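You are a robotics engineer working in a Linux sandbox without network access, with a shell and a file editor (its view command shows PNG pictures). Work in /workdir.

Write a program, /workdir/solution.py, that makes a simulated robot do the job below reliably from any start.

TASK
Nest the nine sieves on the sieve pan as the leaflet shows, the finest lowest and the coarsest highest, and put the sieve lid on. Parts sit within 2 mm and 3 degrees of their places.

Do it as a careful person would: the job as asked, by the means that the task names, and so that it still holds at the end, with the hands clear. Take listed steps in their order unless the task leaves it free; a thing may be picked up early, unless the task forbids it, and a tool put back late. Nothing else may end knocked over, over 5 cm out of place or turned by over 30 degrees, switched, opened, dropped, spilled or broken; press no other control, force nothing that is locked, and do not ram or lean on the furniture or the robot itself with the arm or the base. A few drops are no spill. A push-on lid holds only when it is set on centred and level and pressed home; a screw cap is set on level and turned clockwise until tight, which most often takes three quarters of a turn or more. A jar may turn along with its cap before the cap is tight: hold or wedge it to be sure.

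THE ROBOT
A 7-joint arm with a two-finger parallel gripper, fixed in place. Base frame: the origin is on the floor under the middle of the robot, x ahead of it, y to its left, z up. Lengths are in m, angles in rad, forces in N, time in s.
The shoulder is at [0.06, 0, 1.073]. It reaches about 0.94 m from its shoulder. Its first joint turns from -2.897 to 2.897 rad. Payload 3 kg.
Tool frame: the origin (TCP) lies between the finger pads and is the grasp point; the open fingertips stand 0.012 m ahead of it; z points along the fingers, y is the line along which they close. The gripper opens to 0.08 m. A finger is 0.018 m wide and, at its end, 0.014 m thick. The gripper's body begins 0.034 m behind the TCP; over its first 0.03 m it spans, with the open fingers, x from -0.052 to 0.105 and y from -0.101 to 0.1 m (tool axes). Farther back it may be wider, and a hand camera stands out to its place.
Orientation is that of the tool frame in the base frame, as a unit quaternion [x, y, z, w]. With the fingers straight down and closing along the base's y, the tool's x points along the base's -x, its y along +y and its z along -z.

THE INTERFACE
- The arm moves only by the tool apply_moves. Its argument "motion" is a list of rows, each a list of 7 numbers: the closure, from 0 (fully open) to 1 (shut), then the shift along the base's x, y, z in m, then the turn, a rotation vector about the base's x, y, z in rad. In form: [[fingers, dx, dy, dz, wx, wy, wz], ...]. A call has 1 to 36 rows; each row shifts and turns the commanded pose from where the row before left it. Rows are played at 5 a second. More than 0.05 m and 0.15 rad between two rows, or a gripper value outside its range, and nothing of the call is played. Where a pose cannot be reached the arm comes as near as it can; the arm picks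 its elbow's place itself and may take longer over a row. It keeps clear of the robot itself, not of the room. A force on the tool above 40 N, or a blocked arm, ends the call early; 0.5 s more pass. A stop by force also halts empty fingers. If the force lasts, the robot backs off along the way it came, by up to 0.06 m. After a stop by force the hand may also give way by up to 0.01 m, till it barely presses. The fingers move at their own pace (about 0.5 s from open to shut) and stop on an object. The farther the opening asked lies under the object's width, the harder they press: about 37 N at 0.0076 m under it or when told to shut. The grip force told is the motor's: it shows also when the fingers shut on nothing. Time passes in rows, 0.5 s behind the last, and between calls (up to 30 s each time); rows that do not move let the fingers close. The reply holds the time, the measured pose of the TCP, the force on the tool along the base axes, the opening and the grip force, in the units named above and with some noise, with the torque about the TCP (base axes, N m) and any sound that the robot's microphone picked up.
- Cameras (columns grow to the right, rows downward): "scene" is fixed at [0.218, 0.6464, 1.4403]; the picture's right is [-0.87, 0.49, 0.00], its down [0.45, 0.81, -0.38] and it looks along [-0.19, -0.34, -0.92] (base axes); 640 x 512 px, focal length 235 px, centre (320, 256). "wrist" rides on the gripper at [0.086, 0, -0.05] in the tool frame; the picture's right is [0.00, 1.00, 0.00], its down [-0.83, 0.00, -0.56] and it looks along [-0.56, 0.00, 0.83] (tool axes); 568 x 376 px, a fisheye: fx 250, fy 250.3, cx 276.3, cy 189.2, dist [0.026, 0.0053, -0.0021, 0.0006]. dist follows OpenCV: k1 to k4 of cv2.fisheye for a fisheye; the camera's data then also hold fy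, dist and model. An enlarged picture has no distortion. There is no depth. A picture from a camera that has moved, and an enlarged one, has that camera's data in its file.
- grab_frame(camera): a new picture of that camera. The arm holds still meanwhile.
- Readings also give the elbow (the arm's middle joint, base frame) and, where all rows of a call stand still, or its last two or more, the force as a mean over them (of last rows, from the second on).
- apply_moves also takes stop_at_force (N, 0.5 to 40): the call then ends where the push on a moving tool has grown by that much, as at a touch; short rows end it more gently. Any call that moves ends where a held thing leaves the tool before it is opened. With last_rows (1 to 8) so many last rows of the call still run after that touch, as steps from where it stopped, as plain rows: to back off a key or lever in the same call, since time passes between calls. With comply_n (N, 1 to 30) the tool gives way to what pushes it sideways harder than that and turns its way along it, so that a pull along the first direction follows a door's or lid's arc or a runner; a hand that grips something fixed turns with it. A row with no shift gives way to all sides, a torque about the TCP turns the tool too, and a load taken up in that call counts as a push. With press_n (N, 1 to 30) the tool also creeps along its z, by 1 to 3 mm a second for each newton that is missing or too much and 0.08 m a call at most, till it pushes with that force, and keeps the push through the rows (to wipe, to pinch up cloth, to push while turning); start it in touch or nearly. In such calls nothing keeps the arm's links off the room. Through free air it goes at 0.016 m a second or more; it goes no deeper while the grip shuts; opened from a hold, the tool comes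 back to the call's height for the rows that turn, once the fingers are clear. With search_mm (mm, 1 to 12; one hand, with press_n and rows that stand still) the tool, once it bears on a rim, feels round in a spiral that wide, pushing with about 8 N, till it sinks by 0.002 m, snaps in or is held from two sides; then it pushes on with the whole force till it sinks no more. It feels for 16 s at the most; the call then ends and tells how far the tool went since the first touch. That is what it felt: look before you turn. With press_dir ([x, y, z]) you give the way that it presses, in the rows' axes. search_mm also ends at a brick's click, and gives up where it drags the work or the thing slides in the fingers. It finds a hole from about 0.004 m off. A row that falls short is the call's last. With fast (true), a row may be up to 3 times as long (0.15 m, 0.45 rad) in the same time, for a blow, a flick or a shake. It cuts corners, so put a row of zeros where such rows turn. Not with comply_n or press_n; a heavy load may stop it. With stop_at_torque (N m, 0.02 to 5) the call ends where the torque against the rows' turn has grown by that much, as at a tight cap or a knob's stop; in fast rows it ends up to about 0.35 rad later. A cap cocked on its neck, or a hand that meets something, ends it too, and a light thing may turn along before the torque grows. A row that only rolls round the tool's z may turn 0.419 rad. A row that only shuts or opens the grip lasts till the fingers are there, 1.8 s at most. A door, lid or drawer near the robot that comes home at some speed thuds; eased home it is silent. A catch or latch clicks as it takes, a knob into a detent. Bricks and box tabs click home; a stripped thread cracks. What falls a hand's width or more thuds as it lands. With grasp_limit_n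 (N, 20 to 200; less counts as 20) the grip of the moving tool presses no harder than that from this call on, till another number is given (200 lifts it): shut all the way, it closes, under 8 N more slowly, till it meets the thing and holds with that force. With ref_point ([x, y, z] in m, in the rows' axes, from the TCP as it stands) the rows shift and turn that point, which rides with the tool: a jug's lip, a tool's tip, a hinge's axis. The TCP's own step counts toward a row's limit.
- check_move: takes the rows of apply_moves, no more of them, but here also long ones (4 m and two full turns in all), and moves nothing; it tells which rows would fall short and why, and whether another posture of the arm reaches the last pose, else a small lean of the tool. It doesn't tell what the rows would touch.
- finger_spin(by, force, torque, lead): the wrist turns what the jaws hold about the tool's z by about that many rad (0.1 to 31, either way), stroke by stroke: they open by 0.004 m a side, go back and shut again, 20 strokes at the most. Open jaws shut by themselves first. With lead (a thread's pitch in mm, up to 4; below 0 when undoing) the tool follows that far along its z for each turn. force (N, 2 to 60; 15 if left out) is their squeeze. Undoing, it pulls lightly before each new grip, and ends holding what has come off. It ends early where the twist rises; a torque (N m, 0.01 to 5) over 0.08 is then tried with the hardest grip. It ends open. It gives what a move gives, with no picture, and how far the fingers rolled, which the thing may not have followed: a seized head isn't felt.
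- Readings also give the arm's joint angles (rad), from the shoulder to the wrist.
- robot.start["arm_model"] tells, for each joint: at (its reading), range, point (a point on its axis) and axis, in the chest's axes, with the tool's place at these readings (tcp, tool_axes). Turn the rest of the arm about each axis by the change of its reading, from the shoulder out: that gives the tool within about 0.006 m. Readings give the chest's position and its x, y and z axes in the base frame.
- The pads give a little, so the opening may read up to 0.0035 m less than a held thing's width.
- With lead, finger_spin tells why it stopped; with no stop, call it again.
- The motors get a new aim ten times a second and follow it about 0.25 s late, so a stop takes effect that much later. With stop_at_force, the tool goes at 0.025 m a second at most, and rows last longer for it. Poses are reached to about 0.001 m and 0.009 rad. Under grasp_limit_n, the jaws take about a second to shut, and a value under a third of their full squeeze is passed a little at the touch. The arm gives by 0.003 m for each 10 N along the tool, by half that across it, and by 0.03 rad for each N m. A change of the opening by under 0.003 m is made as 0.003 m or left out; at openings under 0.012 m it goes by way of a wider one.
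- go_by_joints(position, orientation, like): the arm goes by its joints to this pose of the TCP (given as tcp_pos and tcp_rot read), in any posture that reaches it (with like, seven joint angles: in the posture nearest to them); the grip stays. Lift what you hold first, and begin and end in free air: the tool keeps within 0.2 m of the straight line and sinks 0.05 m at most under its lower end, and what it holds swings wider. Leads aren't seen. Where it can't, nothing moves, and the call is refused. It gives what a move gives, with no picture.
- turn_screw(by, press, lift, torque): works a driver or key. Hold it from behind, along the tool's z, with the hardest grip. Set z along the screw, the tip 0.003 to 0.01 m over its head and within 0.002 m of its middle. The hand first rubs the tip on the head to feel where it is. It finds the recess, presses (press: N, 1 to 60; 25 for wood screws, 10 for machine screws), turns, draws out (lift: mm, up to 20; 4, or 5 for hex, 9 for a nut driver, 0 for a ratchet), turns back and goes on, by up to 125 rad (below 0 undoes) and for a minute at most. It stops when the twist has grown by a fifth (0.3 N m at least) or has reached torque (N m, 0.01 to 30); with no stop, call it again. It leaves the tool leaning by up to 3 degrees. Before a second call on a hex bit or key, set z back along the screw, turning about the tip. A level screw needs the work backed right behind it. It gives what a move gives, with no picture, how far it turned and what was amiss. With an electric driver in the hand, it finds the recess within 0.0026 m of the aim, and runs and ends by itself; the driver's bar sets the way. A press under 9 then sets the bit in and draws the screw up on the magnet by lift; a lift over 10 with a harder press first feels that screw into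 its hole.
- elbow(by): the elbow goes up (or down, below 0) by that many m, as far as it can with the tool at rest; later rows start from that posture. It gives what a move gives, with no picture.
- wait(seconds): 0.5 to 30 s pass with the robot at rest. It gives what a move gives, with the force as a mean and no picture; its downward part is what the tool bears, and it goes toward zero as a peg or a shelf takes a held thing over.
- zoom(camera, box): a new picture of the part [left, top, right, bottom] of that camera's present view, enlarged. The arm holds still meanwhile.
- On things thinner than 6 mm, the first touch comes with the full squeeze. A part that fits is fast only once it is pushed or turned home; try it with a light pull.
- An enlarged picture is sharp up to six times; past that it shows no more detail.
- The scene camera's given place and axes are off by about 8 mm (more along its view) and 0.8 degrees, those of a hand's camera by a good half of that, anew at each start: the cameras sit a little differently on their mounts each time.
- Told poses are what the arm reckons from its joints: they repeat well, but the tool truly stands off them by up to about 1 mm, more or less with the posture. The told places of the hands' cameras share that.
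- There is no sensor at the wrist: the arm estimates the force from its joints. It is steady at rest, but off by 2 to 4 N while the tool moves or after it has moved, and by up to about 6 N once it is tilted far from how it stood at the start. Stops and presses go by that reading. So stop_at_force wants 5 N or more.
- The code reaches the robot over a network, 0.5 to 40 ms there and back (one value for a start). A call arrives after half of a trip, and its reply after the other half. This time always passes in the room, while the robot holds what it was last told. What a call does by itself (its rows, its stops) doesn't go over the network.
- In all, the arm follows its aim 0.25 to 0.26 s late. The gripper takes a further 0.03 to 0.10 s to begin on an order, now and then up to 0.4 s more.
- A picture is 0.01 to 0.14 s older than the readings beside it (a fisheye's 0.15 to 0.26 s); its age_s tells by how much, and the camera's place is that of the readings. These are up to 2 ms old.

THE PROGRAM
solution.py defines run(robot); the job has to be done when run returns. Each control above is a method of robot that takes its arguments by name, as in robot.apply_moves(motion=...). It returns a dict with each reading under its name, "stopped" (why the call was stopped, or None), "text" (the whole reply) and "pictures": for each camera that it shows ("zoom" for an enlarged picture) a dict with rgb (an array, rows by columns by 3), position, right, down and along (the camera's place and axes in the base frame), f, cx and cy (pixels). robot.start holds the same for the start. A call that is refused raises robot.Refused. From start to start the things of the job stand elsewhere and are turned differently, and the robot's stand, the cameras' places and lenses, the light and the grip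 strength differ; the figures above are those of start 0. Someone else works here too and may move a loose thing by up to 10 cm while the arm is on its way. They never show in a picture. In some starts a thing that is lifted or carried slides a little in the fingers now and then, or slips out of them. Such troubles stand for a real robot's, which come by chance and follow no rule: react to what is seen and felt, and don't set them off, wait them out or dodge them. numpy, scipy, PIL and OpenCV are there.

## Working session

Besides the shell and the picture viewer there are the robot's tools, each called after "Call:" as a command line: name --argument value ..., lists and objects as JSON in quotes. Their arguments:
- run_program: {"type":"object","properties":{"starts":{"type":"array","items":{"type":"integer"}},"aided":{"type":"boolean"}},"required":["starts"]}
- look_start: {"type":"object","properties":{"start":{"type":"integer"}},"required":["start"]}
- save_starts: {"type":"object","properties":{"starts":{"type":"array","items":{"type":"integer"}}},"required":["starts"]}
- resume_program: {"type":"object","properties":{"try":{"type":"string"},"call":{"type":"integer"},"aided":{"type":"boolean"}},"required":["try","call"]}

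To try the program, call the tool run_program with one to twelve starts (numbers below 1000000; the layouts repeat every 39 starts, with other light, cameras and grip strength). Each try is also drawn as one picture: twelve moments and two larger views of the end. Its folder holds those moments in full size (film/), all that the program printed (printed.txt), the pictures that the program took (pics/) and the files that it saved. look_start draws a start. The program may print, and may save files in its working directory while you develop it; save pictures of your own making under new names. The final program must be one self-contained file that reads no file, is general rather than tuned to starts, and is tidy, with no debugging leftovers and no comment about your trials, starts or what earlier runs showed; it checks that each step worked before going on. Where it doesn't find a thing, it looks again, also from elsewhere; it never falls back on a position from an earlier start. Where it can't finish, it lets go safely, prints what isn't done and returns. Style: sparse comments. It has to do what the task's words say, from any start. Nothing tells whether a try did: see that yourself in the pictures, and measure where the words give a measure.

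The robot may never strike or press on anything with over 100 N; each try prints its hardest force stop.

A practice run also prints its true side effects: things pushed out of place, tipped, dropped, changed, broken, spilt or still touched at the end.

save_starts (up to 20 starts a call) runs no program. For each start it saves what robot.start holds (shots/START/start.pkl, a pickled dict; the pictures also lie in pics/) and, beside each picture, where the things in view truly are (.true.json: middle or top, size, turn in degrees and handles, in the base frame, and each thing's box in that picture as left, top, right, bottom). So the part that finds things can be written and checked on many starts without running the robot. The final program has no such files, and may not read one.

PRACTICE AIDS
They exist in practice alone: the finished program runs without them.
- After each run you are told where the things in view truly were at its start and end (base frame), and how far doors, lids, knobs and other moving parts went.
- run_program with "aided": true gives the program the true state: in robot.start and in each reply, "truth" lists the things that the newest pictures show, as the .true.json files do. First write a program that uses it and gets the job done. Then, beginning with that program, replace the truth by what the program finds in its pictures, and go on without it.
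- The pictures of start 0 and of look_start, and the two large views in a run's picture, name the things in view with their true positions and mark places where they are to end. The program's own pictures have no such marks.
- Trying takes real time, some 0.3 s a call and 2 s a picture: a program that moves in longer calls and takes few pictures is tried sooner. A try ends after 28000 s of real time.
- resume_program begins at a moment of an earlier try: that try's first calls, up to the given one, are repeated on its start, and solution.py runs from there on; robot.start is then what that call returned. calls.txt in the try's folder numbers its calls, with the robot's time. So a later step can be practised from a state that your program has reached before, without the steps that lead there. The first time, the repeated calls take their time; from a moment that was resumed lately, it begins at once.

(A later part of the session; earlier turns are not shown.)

```bash
cd /workdir && cat src/p1b_sight.py src/p2_arm.py
```

```text
def from_above(view, middle, reach, height):
    """The picture as a map of the level plane at that height: colours, which cells show, and their places."""
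    places = grid(reach, CELL).reshape(2 * round(reach / CELL) + 1, -1, 3) + [middle[0], middle[1], height]
    pixels = view.project(places)
    shown = view.shows(pixels) & ((places - view.place) @ view.axes[:, 2] > 0)
    coarse = hidden(view, places[::4, ::4], view.covers).astype(np.uint8)
    shown &= cv2.resize(coarse, shown.shape[::-1], interpolation=cv2.INTER_NEAREST) == 0
    return view.sample(view.rgb, pixels), shown, places


def rim_scores(view, middle, reach, height):
    """A map of how much each place looks like the middle of a level circle of the parts' size."""
    colours, shown, places = from_above(view, middle, reach, height)
    colours = cv2.GaussianBlur(colours, (0, 0), 0.7)
    slope = (cv2.Sobel(colours, -1, 1, 0) + 1j * cv2.Sobel(colours, -1, 0, 1)) / 8
    way = ndimage.gaussian_filter((slope * slope).mean(2), 0.6)
    way *= shown / (ndimage.gaussian_filter((abs(slope) ** 2).mean(2), 0.6) + 9)
    around = grid(24 * CELL, CELL).reshape(49, 49, 3)
    ring = np.exp(-0.5 * ((span(around) - 39.5 * MM) / (1.3 * MM)) ** 2)
    ring = ring / ring.sum() * np.exp(2j * bearing(around))
    return sum(cv2.filter2D(side(way).astype(np.float32), -1, side(ring).astype(np.float32)) for side in (np.real, np.imag)), places


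def find_rims(views, middle, reach, heights, least):
    """Middles of the circles that the views show at any of the heights, the clearest first."""
    layers = [[rim_scores(view, middle, reach, height) for view in views] for height in heights]
    scores = np.array([np.mean([score for score, _ in layer], 0) for layer in layers])
    best = scores.max(0)
    peaks = (scores == cv2.dilate(best, np.ones((45, 45), np.uint8))) & (scores > least)
    return np.array([layer[0][1] for layer in layers])[peaks][np.argsort(-scores[peaks])]


def at_height(view, point, height):
    """The point on the same line of sight at that height."""
    return view.place + (point - view.place) * (height - view.place[2]) / (point[2] - view.place[2])


def recognise(view, point, bench):
    """The lid or the open rim that an enlarged view shows round that point, if any."""
    parts = [Part(name, at_height(view, point, bench + HEIGHT[name])) for name in ("pan", "lid")]
    rim, lid = (align(view, part, 7 * MM, 15 * MM) for part in parts)
    if len(Outline(view, parts[0]).rows) < 45 or max(rim, lid) < 0.55:
        return None
    return parts[int(lid > 0.6)]


def calibrate(mount, sightings, bench, bench_spread):
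    """Corrects the camera's mount from (view, part) pairs of parts on the bench, and returns the bench's height."""
    views, parts = zip(*sightings)
    _, first, owners = np.unique([part.name for part in parts], return_index=True, return_inverse=True)
    told_places, told_axes = np.array([v.told_place for v in views]), np.array([v.told_axes for v in views])
    stations = fclusterdata(told_places, 5 * MM, "distance") - 1
    seen = np.array([(part.top - view.place) @ view.axes for view, part in sightings])
    distances = np.linalg.norm(seen, axis=1, keepdims=True)
    rays = seen / distances
    close = (distances[:, 0] < 0.25) & [part.kind == "sieve" for part in parts]
    uprights = np.array([part.axes[:, 2] @ view.axes for view, part in sightings])[close]
    along = (0.3 * MM + 0.004 * distances) * [[1 if part.kind == "sieve" else 4] for part in parts]
    tops = np.array([[*parts[i].top[:2], bench + HEIGHT[parts[i].kind]] for i in first])[owners]
    guess = np.r_[mount / MM, np.zeros(1 + 2 * len(first) + 6 * (stations.max() + 1))]

    def errors(x):
        shifts, slips = x[7:7 + 2 * len(first)].reshape(-1, 2), x[7 + 2 * len(first):].reshape(-1, 6)
        sight = tops + np.c_[shifts[owners], np.full(len(parts), x[6])] * MM - told_places
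        sight = sight + slips[stations, :3] * MM + np.cross(slips[stations, 3:] * MM, sight)
        miss = (np.einsum("ni,nij->nj", sight, told_axes) - x[:3] * MM) @ turned(x[3:6] * MM) - seen
        depth = (miss * rays).sum(1, keepdims=True)
        miss = np.c_[(miss - depth * rays) / (0.3 * MM), depth / along]
        leans = np.einsum("nij,nj->ni", told_axes[close], uprights @ turned(x[3:6] * MM).T)[:, :2] / 0.002
        return np.r_[robust(np.r_[miss.ravel(), leans.ravel()], 1.4), (slips / [1, 1, 1, 2, 2, 2]).ravel(), x[:3] / 7, x[3:6] / 10, x[6] * MM / bench_spread]

    x = least_squares(errors, guess, xtol=1e-4).x
    mount[:] = x[:6] * MM
    return bench + x[6] * MM


def tall_points(views, middle, bench):
    """Points of things that stand higher than the sieves, by the parallax between views from one height."""
    maps = [from_above(view, middle, 0.9, bench + 0.1) for view in views]
    smooth = [cv2.GaussianBlur(colours, (0, 0), 0.7) for colours, _, _ in maps]
    details = [colours - cv2.GaussianBlur(colours, (0, 0), 4) for colours in smooth]
    parallaxes, costs = np.arange(-0.74, 1.8, 0.02), []
    for parallax in parallaxes:
        cost = 0
        for view, detail in zip(views[1:], details[1:]):
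            x, y, _ = (view.place - views[0].place) * parallax / CELL
            moved = cv2.warpAffine(detail, np.float32([[1, 0, x], [0, 1, y]]), detail.shape[:2])
            cost = cost + cv2.transform(cv2.absdiff(moved, details[0]), np.ones((1, 3)))
        costs.append(cv2.convertScaleAbs(cv2.blur(cost, (7, 7))[::2, ::2], alpha=2))
    best, least, rival = np.argmin(costs, 0), np.min(costs, 0), np.full(costs[0].shape, 255)
    for index, cost in enumerate(costs):
        rival = np.where(abs(best - index) > 4, np.minimum(rival, cost), rival)
    share = parallaxes[best] / (1 + parallaxes[best])
    shown, places = (layer[::2, ::2] for layer in maps[0][1:])
    points = places + (views[0].place - places) * share[..., None]
    sure = (rival > 1.35 * least + 12) & (points[..., 2] > bench + 0.05) & ndimage.binary_erosion(shown, iterations=2)
    patches, _ = ndimage.label(sure)
    return points[sure & (np.bincount(patches.ravel())[patches] >= 7)]


def unroll(view, part, depths, covers=()):
    """The side of the part that faces the camera: bearings a degree apart, colours, and which columns show."""
    towards = view.place - part.top
    angles = np.radians(np.round(np.degrees(bearing(towards))) + np.arange(-80, 81))
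    outwards = heading(angles) @ part.axes.T
    points = part.top + 39.8 * MM * outwards - np.reshape(depths, (-1, 1, 1)) * MM * part.axes[:, 2]
    pixels, sight = view.project(points), view.place - points[-1]
    facing = (sight * outwards).sum(1) / np.linalg.norm(sight, axis=1)
    shown = (view.shows(pixels) & ~hidden(view, points, [*covers, *view.covers])).all(0)
    return angles, view.sample(view.rgb, pixels), facing * shown


def side_colour(view, part):
    """The colour of the part's side as a share of the bench's, and how well the view shows it."""
    _, colours, facing = unroll(view, part, [7, 9, 11, 13, 15, 17, 19])
    around = part.top - HEIGHT["sieve"] * UP + heading(np.linspace(0, 2 * np.pi, 90)) * [[[0.055]], [[0.065]]]
    pixels = view.project(around)
    bench = view.sample(view.rgb, pixels)[view.shows(pixels) & ~hidden(view, around, [*part.covers(), *view.covers])]
    if (facing > 0.1).sum() < 40 or len(bench) < 10:
        return np.zeros(3), 0.0
    bench = bench[bench.sum(1) >= np.median(bench.sum(1))].mean(0)
    side = colours[:, facing > max(0.1, 0.4 * facing.max())].reshape(-1, 3) / bench
    return np.median(side[side.min(1) <= np.median(side.min(1))], 0), facing.max()


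def colour_mismatch(colour, name):
    expected = np.array(BANDS.get(name, METAL))
    tint, expected_tint = (np.log(c + 0.1) - np.log(c + 0.1).mean() for c in (colour, expected))
    strength = np.clip(tint @ expected_tint / max(expected_tint @ expected_tint, 1e-6), 0.6, 1.6)
    return np.hypot(np.linalg.norm(tint - strength * expected_tint), 0.3 * np.log((colour.mean() + 0.1) / (expected.mean() + 0.1)))


def read_label(view, part, covers=()):
    """The bearing of a label on the part's side and how well the view shows it, or (None, 0)."""
    angles, colours, facing = unroll(view, part, [6, 20.3, *np.arange(9, 17.5, 0.5)], covers)
    white, readable = colours.min(2), facing > READABLE
    if part.kind == "pan":
        # The pan's label hardly differs from the metal, so there its lettering counts.
        ground = np.minimum(white[0], white[1])
        mark, half = 1 - np.sort(white[2:], 0)[2] / np.maximum(ground, 1), 19.5
        mark = ndimage.grey_closing(mark, 11)
    else:
        inside, brightness = (np.sort(shade[2:], 0)[-3] for shade in (white, colours.max(2)))
        mark, half = (inside - np.minimum(white[0], white[1])) / (brightness + 5), 21.0
    runs, _ = ndimage.label(readable & (mark > 0.14))
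    sizes = np.bincount(runs[runs > 0], minlength=2)
    run = np.flatnonzero(runs == max(sizes.argmax(), 1))
    if len(run) < 9 or np.median(mark[run]) < 0.2:
        return None, 0.0
    level = np.median(mark[run]) / 2
    strong = run[mark[run] > level]
    ends = []
    for end, way in ((strong[0], -1), (strong[-1], 1)):
        while 2 < end < len(mark) - 3 and readable[end + way] and mark[end + way] > level:
            end += way
        if 2 < end < len(mark) - 3 and readable[end + 2 * way]:
            edge = end + way * (mark[end] - level) / (mark[end] - mark[end + way])
            ends.append((edge - way * half, facing[end]))
    if not ends or len(strong) > 2 * half + 5 or abs(ends[0][0] - ends[-1][0]) > 5:
        return None, 0.0
    middles, weights = np.transpose(ends)
    return angles[0] + np.radians(np.average(middles, weights=weights**2)), weights.sum() / 2


def name_sightings(sightings, names):
    """Tells by their colours which of the named parts the sighted rims are, and fits each in its view."""
    if len(sightings) < 2:
        return []
    owners = fclusterdata([part.top[:2] for _, part in sightings], 0.04, "distance", method="average")
    groups = [[sighting for sighting, owner in zip(sightings, owners) if owner == index] for index in set(owners)]
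    costs = np.ones((len(groups), len(names)))
    for cost, group in zip(costs, groups):
        lids = sum(part.kind == "lid" for _, part in group)
        colours, weights = zip(*[side_colour(view, part) for view, part in group])
        for column, name in enumerate(names):
            if name == "lid" and 2 * lids >= len(group):
                cost[column] = 0.1 / lids
            elif name != "lid" and 2 * lids < len(group) and any(weights):
                cost[column] = colour_mismatch(np.average(colours, 0, np.square(weights)), name) + 0.06 / len(group)
    named = []
    for row, column in zip(*linear_sum_assignment(np.minimum(costs, 0.3))):
        for view, rim in groups[row] if costs[row, column] < 0.3 else []:
            part = Part(names[column], rim.top)
            align(view, part, 3 * MM, 12 * MM)
            if fit([view], part, 15 * MM) > 0.5:
                named.append((view, part))
    return named


def merge_sightings(named, bench):
    """The parts that stand on the bench, by name."""
    parts = {}
    for name in ORDER:
        height = bench + HEIGHT[kind_of(name)]
        group = [(view, part) for view, part in named if part.name == name and abs(part.top[2] - height) < 15 * MM]
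        if group:
            parts[name] = Part(name, np.median([at_height(view, part.top, height) for view, part in group], 0))
            label, quality = max((read_label(view, part) for view, part in group), key=lambda reading: reading[1])
            parts[name].label = label if name != "lid" and quality > 0.15 else None
    return parts


class Trouble(Exception):
    """A step did not work as planned."""


def tool_axes(yaw, tilt=0.0):
    """Fingers down and the camera looking towards `yaw`; a positive tilt swings the fingers that way too."""
    return turned(yaw * UP) @ turned([0.0, -tilt, 0.0]) @ np.diag([-1.0, 1.0, -1.0])


def yaw_of(axes):
    return bearing(axes[..., 1]) - np.pi / 2


def turn_between(axes, other):
    return Rotation.from_matrix(other @ np.swapaxes(axes, -1, -2)).as_rotvec()


class Arm:
    def __init__(self, robot):
        self.robot, self.reading = robot, robot.start
        self.model = {key: np.array(value) for key, value in robot.start["arm_model"].items()}
        self.chest = np.array(robot.start["chest position"])
        self.shoulder = self.chest + self.model["point"][1]
        self.opening = FULL_OPENING
        self.settled, self.gripping = True, False

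    @property
    def position(self):
        return np.array(self.reading["tcp_pos"])

    @property
    def axes(self):
        return Rotation.from_quat(self.reading["tcp_rot"]).as_matrix()

    @property
    def joints(self):
        return np.array(self.reading["joint angles"])

    def forward(self, joints):
        """The tool's places and axes, and the joints' places and axes, for rows of joint angles."""
        model, count = self.model, len(joints)
        turn, shift = np.tile(np.eye(3), (count, 1, 1)), np.tile(self.chest, (count, 1))
        places, ways = [], []
        for point, axis, angles in zip(model["point"], model["axis"], (joints - model["at"]).T):
            places.append(turn @ point + shift)
            ways.append(turn @ axis)
            turn = turn @ Rotation.from_rotvec(angles[:, None] * axis).as_matrix()
            shift = places[-1] - turn @ point
        return turn @ model["tcp"] + shift, turn @ model["tool_axes"].T, np.stack(places, 1), np.stack(ways, 1)

    def postures(self, positions, axes):
        """Elbow-up joint angles for the tool poses, and which of the poses are well within reach."""
        positions, axes = np.reshape(positions, (-1, 3)), np.reshape(axes, (-1, 3, 3))
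        low, high = self.model["range"].T
        joints = np.tile([0.0, 0.4, 0.0, 1.9, 0.0, 0.8, 0.0], (len(positions), 1))
        joints[:, 0] = bearing(positions - self.shoulder)
        joints[:, 6] = wrap(joints[:, 0] - yaw_of(axes), (low[6] + high[6]) / 2 - np.pi)
        for _ in range(16):
            tool, frames, places, ways = self.forward(joints)
            miss = np.c_[positions - tool, 0.3 * turn_between(frames, axes)]
            slopes = np.concatenate([np.cross(ways, tool[:, None] - places), 0.3 * ways], 2)
            slopes[:, 2] = 0
            steps = np.linalg.solve(slopes @ slopes.swapaxes(1, 2) + 1e-4 * np.eye(7), slopes @ miss[..., None])
            joints += np.clip(steps[..., 0], -0.4, 0.4)
        within = ((joints > low + 0.12) & (joints < high - 0.12)).all(1) & (joints[:, 3] > LEAST_BEND)
        return joints, within & (np.linalg.norm(miss, axis=1) < 0.5 * MM)

    def call(self, control, **arguments):
        try:
            self.reading = getattr(self.robot, control)(**arguments)
        except self.robot.Refused as refusal:
            raise Trouble(f"{control} was refused: {refusal}") from None
        self.settled = control == "wait"
        if self.gripping and self.reading["gripper_width"] < 0.8 * MM:
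            self.gripping = False
            raise Trouble("the fingers have lost the part")
        return self.reading["stopped"]

    def settle(self):
        if not self.settled:
            self.call("wait", seconds=0.5)

    def swing(self, joints):
        """Goes to that posture by the joints."""
        position, axes = (x[0] for x in self.forward(joints[None])[:2])
        stop = self.call("go_by_joints", position=position.tolist(), like=joints.tolist(),
                         orientation=Rotation.from_matrix(axes).as_quat().tolist())
        if stop:
            raise Trouble(f"the arm stopped on its way: {stop}")

    def glide(self, position, axes=None, step=0.02, **limits):
        """Goes to that pose in a straight line and returns why it stopped early, if it did."""
        way = np.r_[position - self.position, np.zeros(3) if axes is None else turn_between(self.axes, axes)]
        count = int(np.clip(np.ceil(max(np.linalg.norm(way[:3]) / step, np.linalg.norm(way[3:]) / 0.1)), 1, 36))
        return self.call("apply_moves", motion=[[self.closure, *(way / count).tolist()]] * count, **limits)

    @property
    def closure(self):
        return 1 - self.opening / FULL_OPENING

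    def set_fingers(self, opening):
        self.opening, self.gripping = opening, False
        self.call("apply_moves", motion=[[self.closure, *[0.0] * 6]] * 2)

    def grip(self):
        self.set_fingers(0.0)
        if self.reading["gripper_width"] < 0.8 * MM:
            raise Trouble("the fingers shut on nothing")
        self.gripping = True


class Camera:
    """The wrist camera."""

    def __init__(self, arm):
        self.arm, self.mount = arm, np.zeros(6)
        self.first = View(arm.robot.start["pictures"]["wrist"])
        self.offset = (self.first.told_place - arm.position) @ arm.axes
        self.turn = arm.axes.T @ self.first.told_axes

    def expected(self, position, axes):
        """The view that the camera would have at that pose of the tool, without a new picture."""
        view = copy.copy(self.first)
        view.mount, view.told_place, view.told_axes = self.mount, position + axes @ self.offset, axes @ self.turn
        view.covers = hand_covers(position, axes, self.arm.reading["gripper_width"])
        return view

    def take(self, points=None):
        """A picture from where the arm stands, enlarged round the points if any are given."""
        arm = self.arm
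        arm.settle()
        expected = self.expected(arm.position, arm.axes)
        if points is None:
            picture = arm.robot.grab_frame(camera="wrist")["pictures"]["wrist"]
        else:
            pixels = expected.project(points)
            middle, half = (pixels.min(0) + pixels.max(0)) / 2, max(np.ptp(pixels, axis=0).max() / 2, 30)
            box = np.clip([middle - half, middle + half], 0, expected.rgb.shape[1::-1])
            if np.ptp(box, axis=0).min() < 20:
                raise Trouble("the camera does not face the part")
            picture = arm.robot.zoom(camera="wrist", box=box.astype(int).ravel().tolist())["pictures"]["zoom"]
        view = View(picture, self.mount)
        # The camera is fixed to the hand, so its place is reckoned from the tool's.
        view.told_place, view.covers = arm.position + view.told_axes @ self.turn.T @ self.offset, expected.covers
        return view


def hand_covers(position, axes, opening):
    """Discs that stand for what the fingers and the gripper's body hide from the camera."""
    discs = [((0, y, -34), 35) for y in range(-90, 91, 15)]
    for z, outwards, radius in FINGER:
        discs += [((x, side * (opening / MM / 2 + outwards + 1), z), radius - 1) for side in (-1, 1) for x in (-3, 3)]
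    return [(position + axes @ middle * MM, radius * MM) for middle, radius in discs]
```

```bash
cd /workdir && cat src/p3_room.py src/dev_rec.py src/dev_exp_base.py
```

```text
def hand_points():
    """Points on the outside of the gripper's body, the camera and the wrist, in the tool frame."""
    points = [90 * heading(np.linspace(0, 2 * np.pi, 24, endpoint=False)) - 125 * UP]
    for back, front, half_width in ((-32, 32, 102), (-52, 115, 26)):
        for z, spacing in ((-34, 16), (-90, 50)):
            xs, ys = (np.linspace(a, b, round((b - a) / spacing) + 1) for a, b in ((back, front), (-half_width, half_width)))
            points.append(np.stack(np.meshgrid(xs, ys, [z]), -1).reshape(-1, 3))
    return np.vstack(points) * MM


def gap_to_columns(points, columns):
    """Distances from the points to the nearest upright cylinder of the parts' radius, given by its top."""
    apart = points[..., None, :] - np.reshape([*columns, [9.0, 9.0, 0.0]], (-1, 3))
    return np.hypot(np.maximum(span(apart) - RADIUS, 0), np.maximum(apart[..., 2], 0)).min(-1)


class Room:
    """What stands where, and how near the arm comes to it."""

    def __init__(self, arm):
        self.arm, self.hand = arm, hand_points()
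        self.bench = BENCH_GUESS
        self.stack, self.loose = [], {}
        self.fixtures = cKDTree([[9.0, 9.0, 0.0]])

    def set_fixtures(self, points):
        """Takes the points that belong to no part as the tops of things that reach down to the bench."""
        for part in [*self.stack, *self.loose.values()]:
            points = points[(span(points - part.top) > RADIUS + 12 * MM) | (points[:, 2] > part.top[2] + 0.045)]
        cells = np.unique(np.round(points[span(points - self.arm.shoulder) > 0.25] / (8 * MM)), axis=0) * 8 * MM
        if len(cells):
            cells = cells[cKDTree(cells).query_ball_point(cells, 0.03, return_length=True) >= 12]
        columns = [cells[cells[:, 2] - drop > self.bench] - drop * UP for drop in np.arange(0, 0.5, 8 * MM)]
        self.fixtures = cKDTree(np.unique(np.round(np.vstack([*columns, [[9.0, 9.0, 0.0]]]), 4), axis=0))

    def columns(self, but=None):
        parts = [*self.stack[-1:], *self.loose.values()]
        return [part.top + (part.kind == "lid") * KNOB_HEIGHT * UP for part in parts if part.name != but]

    def gap(self, points, columns, reach=ROOMY):
        near = self.fixtures.query(points, distance_upper_bound=reach)[0]
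        return np.minimum(near, gap_to_columns(points, columns))

    def clearance(self, joints, opening, columns, finger_columns=None, load=None):
        """For each posture, the least gap between the arm, with any load, and the things round it."""
        tool, axes, places, ways = self.arm.forward(joints)

        def in_room(points):
            return tool[:, None] + points @ axes.swapaxes(1, 2)

        hand = in_room(self.hand if load is None else np.r_[self.hand, load])
        gaps = [self.gap(hand, columns), hand[..., 2] - self.bench]
        fingers = in_room(np.array([[0, side * (opening + 2 * out * MM) / 2, z * MM] for z, out, _ in FINGER for side in (-1, 1)]))
        thickness = np.repeat([radius - 6 for *_, radius in FINGER], 2) * MM
        gaps.append(self.gap(fingers, columns if finger_columns is None else finger_columns, 2 * ROOMY) - thickness)
        elbow, wrist, across = places[:, 3], places[:, 5], ways[:, 5]
        links = [tool - 0.2 * axes[..., 2], wrist + 0.05 * across, wrist - 0.05 * across]
        links = np.stack(links + [wrist + share * (elbow - wrist) for share in np.linspace(0, 1, 8)], 1)
        gaps.append(self.gap(links, columns, ROOMY + 0.07) - 0.07)
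        return np.minimum(np.concatenate(gaps, 1).min(1), ROOMY)

    def route(self, goal, load=None, but=None):
        """The postures to pass on the way to the goal: the lowest way that is clear."""
        arm = self.arm
        ends = np.array([arm.joints, goal])
        places, axes, _, _ = arm.forward(ends)
        ways = [[goal]]
        for height in np.arange(places[:, 2].min() + 0.03, self.bench + 0.5, 0.03):
            over = [self.posture_over(place, yaw, height) for place, yaw in zip(places, yaw_of(axes))]
            needed = [via for via, place in zip(over, places) if height > place[2] + 0.01]
            ways += [[via, goal] for via in needed] + [[*needed, goal]] * (len(needed) == 2)
        opening, columns = arm.reading["gripper_width"], self.columns(but)
        wanted = min(20 * MM, *self.clearance(ends, opening, columns, load=load)) - 3 * MM
        best = -1.0, None
        for way in ways:
            stops = [arm.joints, *way]
            path = np.vstack([np.linspace(a, b, int(abs(b - a).max() / 0.04) + 3) for a, b in zip(stops, stops[1:])])
            gaps = self.clearance(path, opening, columns, load=load)
            away = np.minimum(*(abs(path - end).max(1) for end in ends)) > 0.15
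            if gaps.min() >= wanted and (gaps[away] >= 17 * MM).all():
                return way
            best = max(best, (gaps.min(), way), key=lambda entry: entry[0])
        if best[0] < min(wanted, TIGHT / 2):
            raise Trouble("there is no clear way for the arm")
        return best[1]

    def posture_over(self, place, yaw, height):
        """A posture at that height over the place, or as near to it as the arm reaches."""
        back = np.arange(0, 0.3, 0.02)[:, None] * heading(bearing(self.arm.shoulder - place))
        joints, reached = self.arm.postures([*place[:2], height] + back, [tool_axes(yaw)] * len(back))
        return joints[reached.argmax()]


import pickle as _pickle, time as _time, os as _os
np.set_printoptions(precision=2, suppress=True, linewidth=170)


def _load_calls(run):
    out = []
    with open(f"/workdir/runs/{run}/calls.pkl", "rb") as f:
        while True:
            try:
                out.append(_pickle.load(f))
            except EOFError:
                return out


def _decoded(r):
    if r.get("pictures"):
        r = {**r, "pictures": {k: {**p, "rgb": cv2.imdecode(p["rgb"], 1)} for k, p in r["pictures"].items()}}
    return r


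class EndOfReplay(BaseException):
    pass


class Recorder:
    def __init__(self, robot, past=(), record=True):
        self.robot, self.past = robot, past
        self.start = _decoded(past[0][2]) if past else robot.start
        self.Refused = robot.Refused if robot else ValueError
        self.file = open("calls.pkl", "wb") if record else None
        self.truth = {t["name"]: t for t in self.start.get("truth") or []}
        self.count = 0
        self.note("start", {}, self.start)

    def note(self, name, kw, reply):
        if not self.file:
            return
        r = dict(reply)
        if r.get("pictures"):
            r["pictures"] = {k: {**p, "rgb": cv2.imencode(".png", np.ascontiguousarray(p["rgb"]))[1]} for k, p in r["pictures"].items()}
        _pickle.dump((name, kw, r), self.file)
        self.file.flush()

    def __getattr__(self, name):
        def call(**kw):
            self.count += 1
            try:
                if self.count < len(self.past):
                    was, _, reply = self.past[self.count]
                    if was != name:
                        raise EndOfReplay(f"call {self.count}: {name} instead of {was}")
                    if "refused" in reply:
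                        raise self.Refused(reply["refused"])
                    reply = _decoded(reply)
                elif self.robot is None:
                    raise EndOfReplay("end")
                else:
                    reply = getattr(self.robot, name)(**kw)
            except self.Refused as e:
                self.note(name, kw, {"refused": str(e)})
                raise
            self.note(name, kw, reply)
            self.truth.update({t["name"]: t for t in reply.get("truth") or []})
            return reply
        return call


_log = None


def log(*a):
    global _log
    _log = _log or open("log.txt", "w")
    print(*a, file=_log, flush=True)


_robot = None


def dev_wrap(robot):
    global _robot
    if isinstance(robot, Recorder):
        _robot = robot
    elif robot.start["time_s"] > 1:
        run, count = open("/workdir/tmp/resume.txt").read().split()
        _robot = Recorder(robot, _load_calls(run)[:int(count) + 1])
    else:
        _robot = Recorder(robot)
    return _robot


def true_of(part):
    return _robot.truth.get("sieve " + part.name if part.kind != "sieve" else part.name + " sieve")


def dev_truth(part, label):
    t = true_of(part)
    if not t or "foot_top_z" not in t:
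        return ""
    s = "| true %.0f-%.0f tilt %s err %s" % (*np.multiply(t["foot_top_z"], 1000), t["tilt"], ((part.top[:2] - t["centre"][:2]) * 1000).round(1))
    return s + (" lab %.1f" % np.degrees(half_turns(label - np.radians(t["yaw"] - 90))) if label is not None else "")


def dev_verdict(job):
    T = [true_of(p) for p in job.room.stack]
    if all(T):
        c = np.array([t["centre"] for t in T]) * 1000
        log("VERDICT xy", (c[1:, :2] - c[0, :2]).round().astype(int).tolist(), "dz", [round(t["foot_top_z"][0] * 1000) - 737 - 26 * k for k, t in enumerate(T) if k], "tilt", [t["tilt"] for t in T], "yaw", [round(np.degrees(half_turns(np.radians(t["yaw"] - T[0]["yaw"])))) for t in T[1:-1]])
    log("OWN xy", [((p.top - job.room.stack[0].top)[:2] / MM).round(1).tolist() for p in job.room.stack[1:]])


def dev_job(robot, run):
    """A job set up from the truth, for experiments that resume an earlier try."""
    import re
    global _robot
    past = _load_calls(run)
    rec = _robot = Recorder(robot)
    rec.start = _decoded(past[0][2])
    job = Job(rec)
    job.arm.reading = robot.start
    job.arm.settled = False
    line = re.findall(r'calibrated bench (\S+) mount \[(.*)\]', open(f'/workdir/runs/{run}/log.txt').read())[0]
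    job.camera.mount[:] = np.array(line[1].split(), float) * MM
    job.room.bench, job.calibrated = float(line[0]) * MM, True
    truth = {}
    for _, _, r in past:
        if r.get("time_s", 0) > robot.start["time_s"] + 0.01:
            break
        truth.update({t["name"]: t for t in r.get("truth") or []})
    rec.truth = truth
    tops = []
    for name in ORDER:
        t = true_of(Part(name, [0, 0, 0]))
        part = Part(name, [*t["centre"][:2], t["foot_top_z"][0] + HEIGHT[kind_of(name)]], None if name == "lid" else np.radians(t["yaw"] - 90))
        if name == "pan" or t["foot_top_z"][0] > 0.76:
            job.room.stack.append(part)
        else:
            job.room.loose[name] = part
    first = [t["centre"][:2] for _, _, r in past[:80] for t in r.get("truth") or [] if t["name"].endswith(" sieve")]
    job.area, job.middle = Delaunay(first), np.r_[(np.min(first, 0) + np.max(first, 0)) / 2, 0.773]
    return job
```

```bash
cd /workdir && cat src/p4_job.py
```

```text
def grasp_poses(part, grasps):
    """Tool places and axes for rows of (yaw, side, tilt): a sieve is pinched by its wall, the lid by its knob."""
    yaw, side, _ = grasps.T
    if part.kind == "lid":
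        offsets = np.tile((KNOB_HEIGHT - 2 * MM) * UP, (len(grasps), 1))
    else:
        offsets = 39.2 * MM * side[:, None] * heading(yaw + np.pi / 2) - GRIP_DEPTH * UP
    return part.top + offsets @ part.axes.T, part.axes @ np.array([tool_axes(yaw, tilt) for yaw, _, tilt in grasps])


def all_grasps(part, tilts=(0.0,)):
    sides = (1,) if part.kind == "lid" else (-1, 1)
    return np.array([(yaw, side, tilt) for yaw in np.radians(np.arange(0, 360, 10)) for side in sides for tilt in tilts])


def carried(part, positions, axes, top, spin):
    """Where tool poses that hold the part go when it is spun and set level at `top`."""
    turn = turned(spin * UP) @ part.axes.T
    return top + (positions - part.top) @ turn.T, turn @ axes


def limited(vector, length):
    return vector * min(1.0, length / max(np.linalg.norm(vector), 1e-9))


def half_turns(angle):
    """A sieve has a label on both sides, so half a turn makes no difference."""
    return wrap(2 * angle) / 2


class Job:
    def __init__(self, robot):
        self.arm = Arm(robot)
        self.camera = Camera(self.arm)
        self.room = Room(self.arm)
        self.middle, self.area = None, None
        self.hold, self.origin = None, None
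        self.sightings, self.calibrated = [], False

    # Moving

    @property
    def held(self):
        if self.hold is None:
            return None
        part, position, axes = self.hold
        turn = self.arm.axes @ axes.T
        return part.moved(turn, self.arm.position - turn @ position)

    def note_hold(self, part):
        self.hold = part, self.arm.position, self.arm.axes

    def go(self, position, axes):
        arm, held = self.arm, self.held
        joints, reached = arm.postures(position, axes)
        if not reached[0]:
            raise Trouble("a pose is out of reach")
        load = None if held is None else (held.hull() - arm.position) @ arm.axes
        for posture in self.room.route(joints[0], load):
            arm.swing(posture)

    def room_for(self, part, positions, axes, columns=None):
        """The clearance of tool poses that hold the part, and of those just above them; below zero out of reach."""
        columns = self.room.columns(but=part.name) if columns is None else columns
        top = [part.top] if part.kind == "sieve" else []
        joints, reached = self.arm.postures(np.r_[positions, positions + HOVER * UP], np.r_[axes, axes])
        gaps = np.full(len(joints), -1.0)
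        beside = [column for column in columns if span(column - part.top) > RADIUS]
        gaps[reached] = self.room.clearance(joints[reached], OPENING[part.kind], columns + top, beside)
        return gaps.reshape(2, -1).min(0)

    def room_to_set(self, part, positions, axes, top, spin):
        return self.room_for(Part(part.name, top), *carried(part, positions, axes, top, spin))

    # Finding things

    def find_work(self):
        """The middle of the place where the parts stand."""
        arm, rims = self.arm, np.zeros((0, 3))
        views = [View(picture) for picture in arm.robot.start["pictures"].values()]
        for turn in (0, -1, 1, -2, 2, None):
            for view in views:
                rims = np.r_[rims, find_rims([view], arm.shoulder, 0.96, [self.room.bench + HEIGHT["sieve"]], 0.62)]
            rims = rims[span(rims - arm.shoulder) > 0.25]
            near = span(rims[:, None] - rims) < 0.4
            if len(rims) and near.sum(1).max() >= 6:
                group = rims[near[near.sum(1).argmax()]]
                return (group.mean(0) + (group.min(0) + group.max(0)) / 2) / 2
            if turn is not None:
                self.go(arm.shoulder * [1, 1, 0] + 0.4 * heading(0.8 * turn) + self.overview * UP, tool_axes(0.8 * turn))
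                views = [self.camera.take()]
        raise Trouble("the sieves are nowhere to be seen")

    @property
    def overview(self):
        return self.room.bench + 0.46

    def survey(self, spread=1.0):
        """Looks over the bench from three places and notes the stack, the loose parts and everything tall."""
        arm, room = self.arm, self.room
        outwards, distance = bearing(self.middle - arm.shoulder), span(self.middle - arm.shoulder)
        triples, sightings = [], []
        for back, aside, turn, tilt in STATIONS:
            station = arm.shoulder + np.clip(distance - back, 0.36, 0.58) * heading(outwards)
            station = (station + spread * aside * heading(outwards + np.pi / 2)) * [1, 1, 0] + self.overview * UP
            yaw = outwards + turn / spread
            self.go(station, tool_axes(yaw, tilt))
            views = []
            for step in (heading(yaw + np.pi / 2), heading(yaw + np.pi), np.zeros(3)):
                arm.glide(station + 0.05 * step, tool_axes(yaw, tilt), 0.04)
                views.insert(0, self.picture())
            triples.append(views)
            heights = [room.bench + HEIGHT[kind] for kind in ("sieve", "lid")]
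            for point in find_rims(views, self.middle, 0.6, heights, 0.3)[:16]:
                if not (room.stack and span(point - room.stack[0].top) < RADIUS):
                    view = self.picture(Part("pan", point).hull(0.025))
                    sightings += [(view, part) for part in [recognise(view, point, room.bench)] if part]
        names = ORDER[len(room.stack):]
        for _ in range(0 if self.calibrated else 2):
            rays = [(part.top - view.place) @ view.axes for view, part in sightings]
            named = name_sightings(sightings, names)
            if len(named) >= 10:
                room.bench = calibrate(self.camera.mount, named, room.bench, 0.03)
            for (view, part), ray in zip(sightings, rays):
                part.top = at_height(view, view.place + view.axes @ ray, room.bench + HEIGHT[part.kind])
                align(view, part, 2 * MM)
        self.sightings = name_sightings(sightings, names)
        room.loose = merge_sightings(self.sightings, room.bench)
        room.set_fixtures(np.vstack([tall_points(views, self.middle, room.bench) for views in triples]))
        if self.area is None and len(room.loose) > 5:
            self.area = Delaunay([part.top[:2] for part in room.loose.values()])
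        log("survey", len(sightings), "bench %.1f" % (room.bench / MM), "mount", self.camera.mount / MM, "missing", [n for n in names if n not in room.loose], "labels", sum(p.label is not None for p in room.loose.values()))  #DBG

    def find(self, name):
        if name not in self.room.loose:
            raise Trouble(f"{title(name)} is not to be seen")
        return self.room.loose[name]

    def picture(self, points=None):
        view = self.camera.take(points)
        view.covers = view.covers + (self.held.covers() if self.hold else [])
        return view

    def measure(self, part, reach=7 * MM):
        """Finds the part's pose anew in a close picture from where the arm stands."""
        view = self.picture(part.hull(reach + 4 * MM))
        found = copy.deepcopy(part)
        align(view, found, reach, 3 * MM if part.kind != "pan" or not self.calibrated else 0.0)
        support = fit([view], found, *((0.5 * MM, 1e-4) if part.kind == "pan" and self.calibrated else (3 * MM, 1e-4 if part.kind == "pan" else 0.05)))
        label, quality = read_label(view, found) if part.kind != "lid" else (None, 0)
        log("  measure", part.name, "sup %.2f" % support, "moved", (found.top - part.top) / MM, "lean", np.degrees(found.lean), "label", label is not None and "%.1f q %.2f" % (np.degrees(label), quality), dev_truth(found, label))  #DBG
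        if support < 0.5:
            raise Trouble(f"{title(part.name)} is not where it was")
        part.top, part.lean = found.top, found.lean * (span(found.lean) > 0.03)
        if label is not None and (part.label is None or quality > 0.15):
            part.label = label
        return view, found

    def look(self, part, bearings):
        """Measures the part from a clear pose that faces its side at one of the bearings."""
        options = [(b + np.pi + off, abs(off), back, rise) for b in bearings for off in np.radians(np.arange(-40, 41, 10))
                   for back in (0.03, 0.08, 0.13) for rise in (0.07, 0.12, 0.2, 0.3)]
        yaw, off, back, rise = np.transpose(options)
        positions = part.top - back[:, None] * heading(yaw) + rise[:, None] * UP
        axes = np.array([tool_axes(y) for y in yaw])
        joints, good = self.arm.postures(positions, axes)
        good[good] = self.room.clearance(joints[good], FULL_OPENING, self.room.columns()) > 2 * TIGHT
        if not good.any():
            return None
        ahead = back + self.camera.offset[0]
        facing = (ahead * np.cos(off + 0.35) - RADIUS) / np.hypot(ahead - RADIUS, rise + 0.06)
        best = np.argmax(np.minimum(facing, 0.45) - 0.5 * back - 0.02 * abs(joints - self.arm.joints).max(1) - 9 * ~good)
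        self.go(positions[best], axes[best])
        return self.measure(part)

    def find_label(self, part):
        start = bearing(self.arm.shoulder - part.top)
        for turn in (0, 90, 45, 135) if part.kind == "sieve" else (0, 90, 270, 180, 45, 135, 225, 315):
            if part.label is None:
                self.look(part, start + np.radians([turn, turn + 180] if part.kind == "sieve" else [turn]))

    def feel_bench(self, pan):
        """The bench's height, by a light touch on the pan's floor."""
        arm, axes = self.arm, self.axes_over(pan)
        floor = pan.top - (HEIGHT["pan"] - TOUCH_HEIGHT) * UP
        self.go(floor + (HOVER + 10 * MM) * UP, axes)
        self.measure(pan)
        floor[:2] = pan.top[:2]
        arm.set_fingers(0.0)
        arm.glide(floor + 12 * MM * UP, axes, 5 * MM, stop_at_force=8)
        touched = arm.glide(floor - 12 * MM * UP, axes, 1 * MM, stop_at_force=6)
        arm.settle()
        height = arm.position[2]
        log("  touch", touched and True, "%.1f" % (height / MM), arm.reading["contact_force"])  #DBG
        arm.glide(floor + (HOVER + 10 * MM) * UP, axes)
        arm.set_fingers(FULL_OPENING)
        if not touched or height > floor[2] + 11 * MM:
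            raise Trouble("the pan's floor is not where it seemed")
        return height - TOUCH_HEIGHT

    def axes_over(self, part):
        """The roomiest way for the tool to stand over the middle of the part."""
        yaws = yaw_of(self.arm.axes) + np.radians(sorted(range(-180, 180, 15), key=abs))
        axes = np.array([tool_axes(yaw) for yaw in yaws])
        gaps = self.room_for(part, np.tile(part.top, (len(axes), 1)), axes)
        if gaps.max() < TIGHT / 2:
            raise Trouble(f"there is no room over {title(part.name)}")
        return axes[np.minimum(gaps, 2 * TIGHT).argmax()]

    def calibrate(self):
        """Ties the camera to the fingers: feels the bench, and looks at one sieve from all round."""
        room = self.room
        bench = self.feel_bench(self.find("pan"))
        sieves = [part for part in room.loose.values() if part.kind == "sieve" and part.name != "black"]
        sieve = min(sieves, key=lambda part: abs(span(part.top - self.arm.shoulder) - 0.52) + span(part.top - self.middle) / 2)
        close = [self.look(sieve, [bearing(self.arm.shoulder - sieve.top) + turn]) for turn in (-2.0, 0.0, 2.0)]
        calibrate(self.camera.mount, self.sightings + [sighting for sighting in close if sighting], bench, 0.3 * MM)
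        for part in room.loose.values():
            part.top[2] = bench + HEIGHT[part.kind]
        room.bench, self.calibrated = bench, True
        log("calibrated bench %.1f" % (bench / MM), "mount", self.camera.mount / MM)  #DBG

    def begin_stack(self):
        pan = self.find("pan")
        self.find_label(pan)
        self.look(pan, [bearing(self.arm.shoulder - pan.top) if pan.label is None else pan.label])
        self.room.stack.append(self.room.loose.pop("pan"))

    # Planning

    def seat(self, part):
        """Where the part's top belongs on the stack: the play in each joint is used to keep over the pan."""
        pan, below = self.room.stack[0], self.room.stack[-1]
        return below.top + (HEIGHT[part.kind] - SKIRT) * UP + limited((pan.top - below.top) * [1, 1, 0], PLAY)

    def spins(self, part):
        """The turns that put the part's labels in line with the pan's."""
        label = self.room.stack[0].label
        if label is None or part.label is None:
            return np.radians(np.arange(-180, 180, 30))
        return half_turns(label - part.label) + np.array([0, np.pi])

    def grasp_for_stack(self, part):
        """The best upright grasp with which the part can go on the stack, or None."""
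        grasps = all_grasps(part)
        positions, axes = grasp_poses(part, grasps)
        there = np.max([self.room_to_set(part, positions, axes, self.seat(part), spin) for spin in self.spins(part)], 0)
        gaps = np.minimum(self.room_for(part, positions, axes), there)
        merit = np.minimum(gaps, 20 * MM) - 0.5 * MM * abs(wrap(grasps[:, 0] - yaw_of(self.arm.axes)))
        if part.label is not None:
            towards = bearing(positions + axes @ self.camera.offset - part.top)
            merit -= 8 * MM * np.clip(abs(half_turns(towards - part.label)), 0.2, 1.0)
        best = np.argmax(np.where(gaps >= TIGHT, merit, -1))
        log("  plan", part.name, "options", (gaps >= TIGHT).sum(), "gap %.0f" % (gaps[best] / MM), np.degrees(grasps[best, 0]), grasps[best, 1])  #DBG
        return grasps[best] if gaps[best] >= TIGHT else None

    def columns_at_turn(self, name):
        """What will stand about when it is that part's turn."""
        room, level = self.room, ORDER.index(name)
        top = room.stack[0].top + (level - 1) * (HEIGHT["sieve"] - SKIRT) * UP
        return [top, *[part.top for other, part in room.loose.items() if ORDER.index(other) > level]]

    def ease_at_turn(self, part):
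        """How many upright grasps will have ample room when it is the part's turn."""
        gaps = self.room_for(part, *grasp_poses(part, all_grasps(part)), self.columns_at_turn(part.name))
        return np.mean(gaps >= 2 * TIGHT)

    def free_spots(self, part):
        """Free places among the parts where this one would be easy to take, the best first."""
        room = self.room
        spots = self.middle * [1, 1, 0] + grid(0.5, 0.02) + (room.bench + HEIGHT[part.kind]) * UP
        spots = spots[self.area.find_simplex(spots[:, :2]) >= 0]
        gaps = room.gap(spots - (HEIGHT[part.kind] - 5 * MM) * UP, room.columns(but=part.name), 0.1) - RADIUS
        spots, gaps = spots[gaps > 10 * MM], gaps[gaps > 10 * MM]
        merit = np.minimum(gaps, 0.04) + 0.3 * np.minimum(span(spots - room.stack[0].top), 0.25)
        merit -= 0.3 * np.maximum(abs(span(spots - self.arm.shoulder) - 0.52) - 0.1, 0) + 0.02 * span(spots - part.top)
        chosen = []
        for spot in spots[np.argsort(-merit)]:
            if len(chosen) < 10 and all(span(spot - other) > 0.05 for other in chosen):
                chosen.append(spot)
        ease = np.array([self.ease_at_turn(Part(part.name, spot)) for spot in chosen])
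        return [(chosen[i], ease[i]) for i in np.argsort(-np.minimum(ease, 0.6), kind="stable")]

    def shift(self, part, least_ease=0.0):
        """Moves a part that is hard to get at to a free spot, if that can be done."""
        grasps = all_grasps(part, np.radians([0, -10, 10, -20, 20, -28, 28, -36, 36]))
        positions, axes = grasp_poses(part, grasps)
        gaps = self.room_for(part, positions, axes)
        merit = np.minimum(gaps, 16 * MM) - 10 * MM * abs(grasps[:, 2])
        order = [i for i in np.argsort(-merit)[:8] if gaps[i] >= TIGHT / 2]
        log("  shift", part.name, "gap %.0f" % (gaps[merit.argmax()] / MM), np.degrees(grasps[merit.argmax()]))  #DBG
        for spot, ease in self.free_spots(part) if order else []:
            for i in order if ease > least_ease else []:
                if max(self.room_to_set(part, positions[[i]], axes[[i]], spot, spin)[0] for spin in QUARTERS) >= TIGHT:
                    log("  to", spot, "ease %.2f" % ease)  #DBG
                    self.pick(part, grasps[i])
                    self.put_down(spot)
                    return True
        return False

    def make_room(self):
        """Moves away the parts that the stack would block, or that are out of easy reach, before it is too late."""
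        for name in ORDER[len(self.room.stack) + 1:]:
            part = self.room.loose.get(name)
            if part and self.ease_at_turn(part) < 0.03:
                self.shift(part, 0.1)

    # Handling

    def pick(self, part, grasp):
        arm, planned = self.arm, part.top.copy()
        (position,), (axes,) = grasp_poses(part, grasp[None])
        self.go(position + HOVER * part.axes[:, 2], axes)
        self.measure(part)
        (position,), (axes,) = grasp_poses(part, grasp[None])
        if span(part.top - planned) > 4 * MM and self.room_for(part, position[None], axes[None])[0] < TIGHT / 2:
            raise Trouble(f"there is no room to take {title(part.name)}")
        arm.opening, above = OPENING[part.kind], part.axes[:, 2]
        arm.glide(position + 0.75 * HOVER * above, axes)
        if arm.glide(position, axes, 4 * MM, stop_at_force=8) and (arm.position - position) @ above > 2.5 * MM:
            raise Trouble(f"the fingers met something at {title(part.name)}")
        self.camera.take(part.hull(3 * MM))  #DBG
        arm.grip()
        log("  grip", arm.reading["gripper_width"], arm.reading["gripper_force"], "miss", (arm.position - position) / MM)  #DBG
        self.note_hold(self.room.loose.pop(part.name))
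        self.origin = part.top
        arm.glide(arm.position + 10 * MM * above, axes, 4 * MM)
        arm.glide(position + HOVER * above, axes)
        self.check_hold()

    def check_hold(self, *others):
        """Finds how the part lies in the fingers, in a picture that shows the other parts too."""
        part = self.held
        view = self.camera.take(np.vstack([part.hull(4 * MM), *[other.hull(6 * MM) for other in others]]))
        support = locate(view, part, 4 * MM, 0.35)
        label, quality = read_label(view, part) if part.kind == "sieve" else (None, 0)
        log("  held sup %.2f" % support, "in tool", (part.top - self.arm.position) @ self.arm.axes / MM, "lean", part.axes[:, 2] @ self.arm.axes[:, :2] * 57.3, "label change", label is not None and part.label is not None and "%.1f q %.2f" % (np.degrees(half_turns(label - part.label)), quality), dev_truth(part, label))  #DBG
        if support < 0.5:
            raise Trouble(f"{title(part.name)} does not lie in the fingers as it should")
        if label is not None and (part.label is None or quality > 0.12):
            part.label = label
        self.note_hold(part)
        return view

    def carry(self, top, spins, gap):
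        """Carries the held part over that place, with the roomiest of the spins."""
        arm, held = self.arm, self.held
        poses = [carried(held, arm.position[None], arm.axes[None], top, spin) for spin in spins]
        positions, axes = (np.concatenate(x) for x in zip(*poses))
        gaps = self.room_for(Part(held.name, top), positions, axes)
        roll = abs(arm.postures(positions, axes)[0][:, 6] - arm.joints[6])
        best = np.argmax(np.minimum(gaps, 20 * MM) - 1 * MM * roll)
        if gaps[best] < TIGHT / 2:
            raise Trouble(f"there is no room to set {title(held.name)} down")
        self.go(positions[best] + gap * UP, axes[best])

    def release(self):
        part, self.hold = self.held, None
        self.arm.set_fingers(OPENING[part.kind])
        self.room.loose[part.name] = part
        self.arm.glide(self.arm.position + HOVER * UP)
        self.arm.set_fingers(FULL_OPENING)
        return part

    def put_down(self, spot):
        arm = self.arm
        self.carry(spot, QUARTERS, HOVER)
        self.check_hold()
        position, axes = carried(self.held, arm.position, arm.axes, spot, 0.0)
        arm.glide(position + 0.8 * HOVER * UP, axes)
        arm.glide(position + 6 * MM * UP, axes, 4 * MM, stop_at_force=6)
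        if arm.position[2] > position[2] + 9 * MM:
            raise Trouble("the free spot is taken")
        arm.glide(position - 5 * MM * UP, axes, 1.5 * MM, stop_at_force=5)
        log("  put down", (arm.position - position) / MM, arm.reading["contact_force"])  #DBG
        self.measure(self.release())

    def measure_stack(self, view, covers, reach):
        """Finds the stack anew by its top part, which the covers partly hide."""
        stack = self.room.stack
        found = copy.deepcopy(stack[-1])
        align(view, found, reach, 0.0, covers)
        support = fit([view], found, 0.3 * MM if found.kind == "pan" else 1 * MM, covers=covers)
        shift = found.top - stack[-1].top
        log("  stack sup %.2f" % support, shift / MM, dev_truth(found, None))  #DBG
        if support < 0.45:
            raise Trouble("the stack is not where it was")
        for part in stack:
            part.top = part.top + shift

    def centre(self):
        """Brings the held part level and true over the stack, measuring the one against the other."""
        arm, below = self.arm, self.room.stack[-1]
        for attempt in range(6):
            view = self.check_hold(below)
            held = self.held
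            self.measure_stack(view, held.covers(), 1.5 * MM if attempt else 5 * MM)
            spin = min(wrap(self.spins(held)), key=abs)
            miss = self.seat(held) - held.top
            log("  miss", miss / MM, "lean", np.degrees(held.lean), "spin %.1f" % np.degrees(spin))  #DBG
            position, axes = carried(held, arm.position, arm.axes, self.seat(held) + (SKIRT + 4 * MM) * UP, spin)
            near = attempt and span(miss) < 0.9 * MM and span(held.lean) < 0.015 and abs(spin) < 0.025
            # The arm overshoots very short steps, so the last is halved.
            share = 0.5 if near else 1.0
            axes = turned(share * turn_between(arm.axes, axes)) @ arm.axes
            arm.glide(arm.position + share * (position - arm.position), axes, 0.01)
            if near:
                return
        raise Trouble(f"{title(held.name)} cannot be brought over the stack")

    def nest(self):
        arm = self.arm
        self.carry(self.seat(self.held), self.spins(self.held), SKIRT + 28 * MM)
        for _ in range(3):
            self.centre()
            start, seat = arm.position, self.seat(self.held)
            arm.glide(start + (seat[2] - self.held.top[2] - 3 * MM) * UP, None, 1 * MM, stop_at_force=9)
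            log("  lowered", (self.held.top - seat) / MM, bool(arm.reading["stopped"]), arm.reading["contact_force"], arm.reading["torque"])  #DBG
            if self.held.top[2] < seat[2] + 2.5 * MM:
                return self.release()
            arm.glide(start, None, 3 * MM)
        raise Trouble(f"{title(self.held.name)} does not go in")

    def press(self, part, force):
        """Presses the part home with a fingertip on either side of its rim."""
        arm, axes = self.arm, self.axes_over(part)
        touch = part.top + FINGERTIP * UP
        self.go(touch + 0.7 * HOVER * UP, axes)
        arm.opening = RIM_OPENING
        arm.glide(touch + 8 * MM * UP, axes, 0.01)
        arm.glide(touch - 12 * MM * UP, axes, 1 * MM, stop_at_force=force)
        log("  pressed", (arm.position - touch) / MM, bool(arm.reading["stopped"]), arm.reading["contact_force"])  #DBG
        arm.glide(touch + 0.7 * HOVER * UP, axes, 0.01)
        arm.set_fingers(FULL_OPENING)

    def inspect(self, part):
        """How the part sits on the stack: its offset from the part below, its excess height and its label's turn."""
        stack = self.room.stack
        view = self.picture(np.r_[part.hull(8 * MM), stack[-1].hull(6 * MM)])
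        support = locate(view, part, 4 * MM, 0.35)
        if support < 0.5:
            raise Trouble(f"{title(part.name)} is not on the stack")
        if len(stack) > 1:
            self.measure_stack(view, part.covers(), 2 * MM)
        label, quality = read_label(view, part) if part.kind == "sieve" else (None, 0)
        if quality > 0.15:
            part.label = label
        offset = part.top - stack[-1].top - (HEIGHT[part.kind] - SKIRT) * UP
        turn = min(abs(wrap(self.spins(part)))) if part.label is not None else 0.0
        log("  INSPECT sup %.2f" % support, "offset", offset / MM, "drift", (part.top - stack[0].top)[:2] / MM, "lean", np.degrees(part.lean), "turn %.1f q %.2f" % (np.degrees(turn), quality), dev_truth(part, label))  #DBG
        return offset, turn

    def seat_home(self, part):
        """Checks the part that was set on the stack, presses it home if need be, and tells whether it sits right."""
        stack = self.room.stack
        for presses, force in enumerate([*PRESSES[part.kind], None]):
            offset, turn = self.inspect(part)
            if turn > np.radians(2.3) or span(part.lean) > 0.08 or offset[2] > 4.5 * MM or span(offset) > 4 * MM:
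                return False
            slack = 1 + 0.3 * presses
            if offset[2] < 0.6 * MM * slack and span(part.lean) < 0.008 * slack and (presses or part.kind != "lid"):
                break
            if force is None:
                return False
            self.press(part, force)
        # The pan is hidden by now; it has gone along with whatever exceeds the play.
        offset[2] = 0
        for lower in stack:
            lower.top = lower.top + offset - limited(offset, PLAY)
        part.lean = np.zeros(2)
        stack.append(self.room.loose.pop(part.name))
        return True

    def add(self, name):
        """Takes the next part and nests it."""
        room = self.room
        self.make_room()
        for _ in range(4):
            part = self.find(name)
            if part.kind == "sieve" and room.stack[0].label is not None:
                self.find_label(part)
            grasp = self.grasp_for_stack(part)
            if grasp is not None:
                self.pick(part, grasp)
                if self.seat_home(self.nest()):
                    return
            elif not self.shift(part):
                raise Trouble(f"{title(name)} cannot be reached")
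        raise Trouble(f"{title(name)} does not sit right")

    def put_back(self):
        """Sets the held part on the bench, at the free spot nearest to where it came from."""
        spots = [spot for spot, _ in self.free_spots(self.held)]
        self.put_down(min(spots, key=lambda spot: span(spot - self.origin)))

    def back_off(self):
        arm, room = self.arm, self.room
        if not arm.gripping:
            self.hold = None
            if arm.opening == 0:
                arm.set_fingers(OPENING["sieve"])
        arm.glide(arm.position + HOVER * UP)
        if not self.hold:
            arm.set_fingers(FULL_OPENING)
        if len(room.stack) == 1 and not self.hold:
            room.loose["pan"] = room.stack.pop()

    def do(self):
        arm, room = self.arm, self.room
        arm.glide(arm.position * [1, 1, 0] + self.overview * UP, step=0.04)
        self.middle = self.find_work()
        setbacks, in_doubt = [], True
        while len(room.stack) < len(ORDER):
            log("STEP", ORDER[len(room.stack)], "t", arm.reading["time_s"], "call", arm.robot.count)  #DBG
            try:
                if self.hold:
                    self.put_back()
                elif in_doubt:
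                    self.survey(SPREADS[max(setbacks.count(len(room.stack)) - 1, 0) % len(SPREADS)])
                    in_doubt = False
                elif not self.calibrated:
                    self.calibrate()
                elif not room.stack:
                    self.begin_stack()
                else:
                    self.add(ORDER[len(room.stack)])
            except Trouble as trouble:
                log("TROUBLE", trouble, "call", arm.robot.count, "at", arm.position)  #DBG
                setbacks.append(len(room.stack))
                if setbacks.count(len(room.stack)) > 5:
                    raise trouble
                self.back_off()
                in_doubt = True
        arm.glide(arm.position + HOVER * UP)
        dev_verdict(self)  #DBG


def run(robot):
    robot = dev_wrap(robot)  #DBG
    try:
        Job(robot).do()
    except Trouble as trouble:
        print("Not done:", trouble)
```

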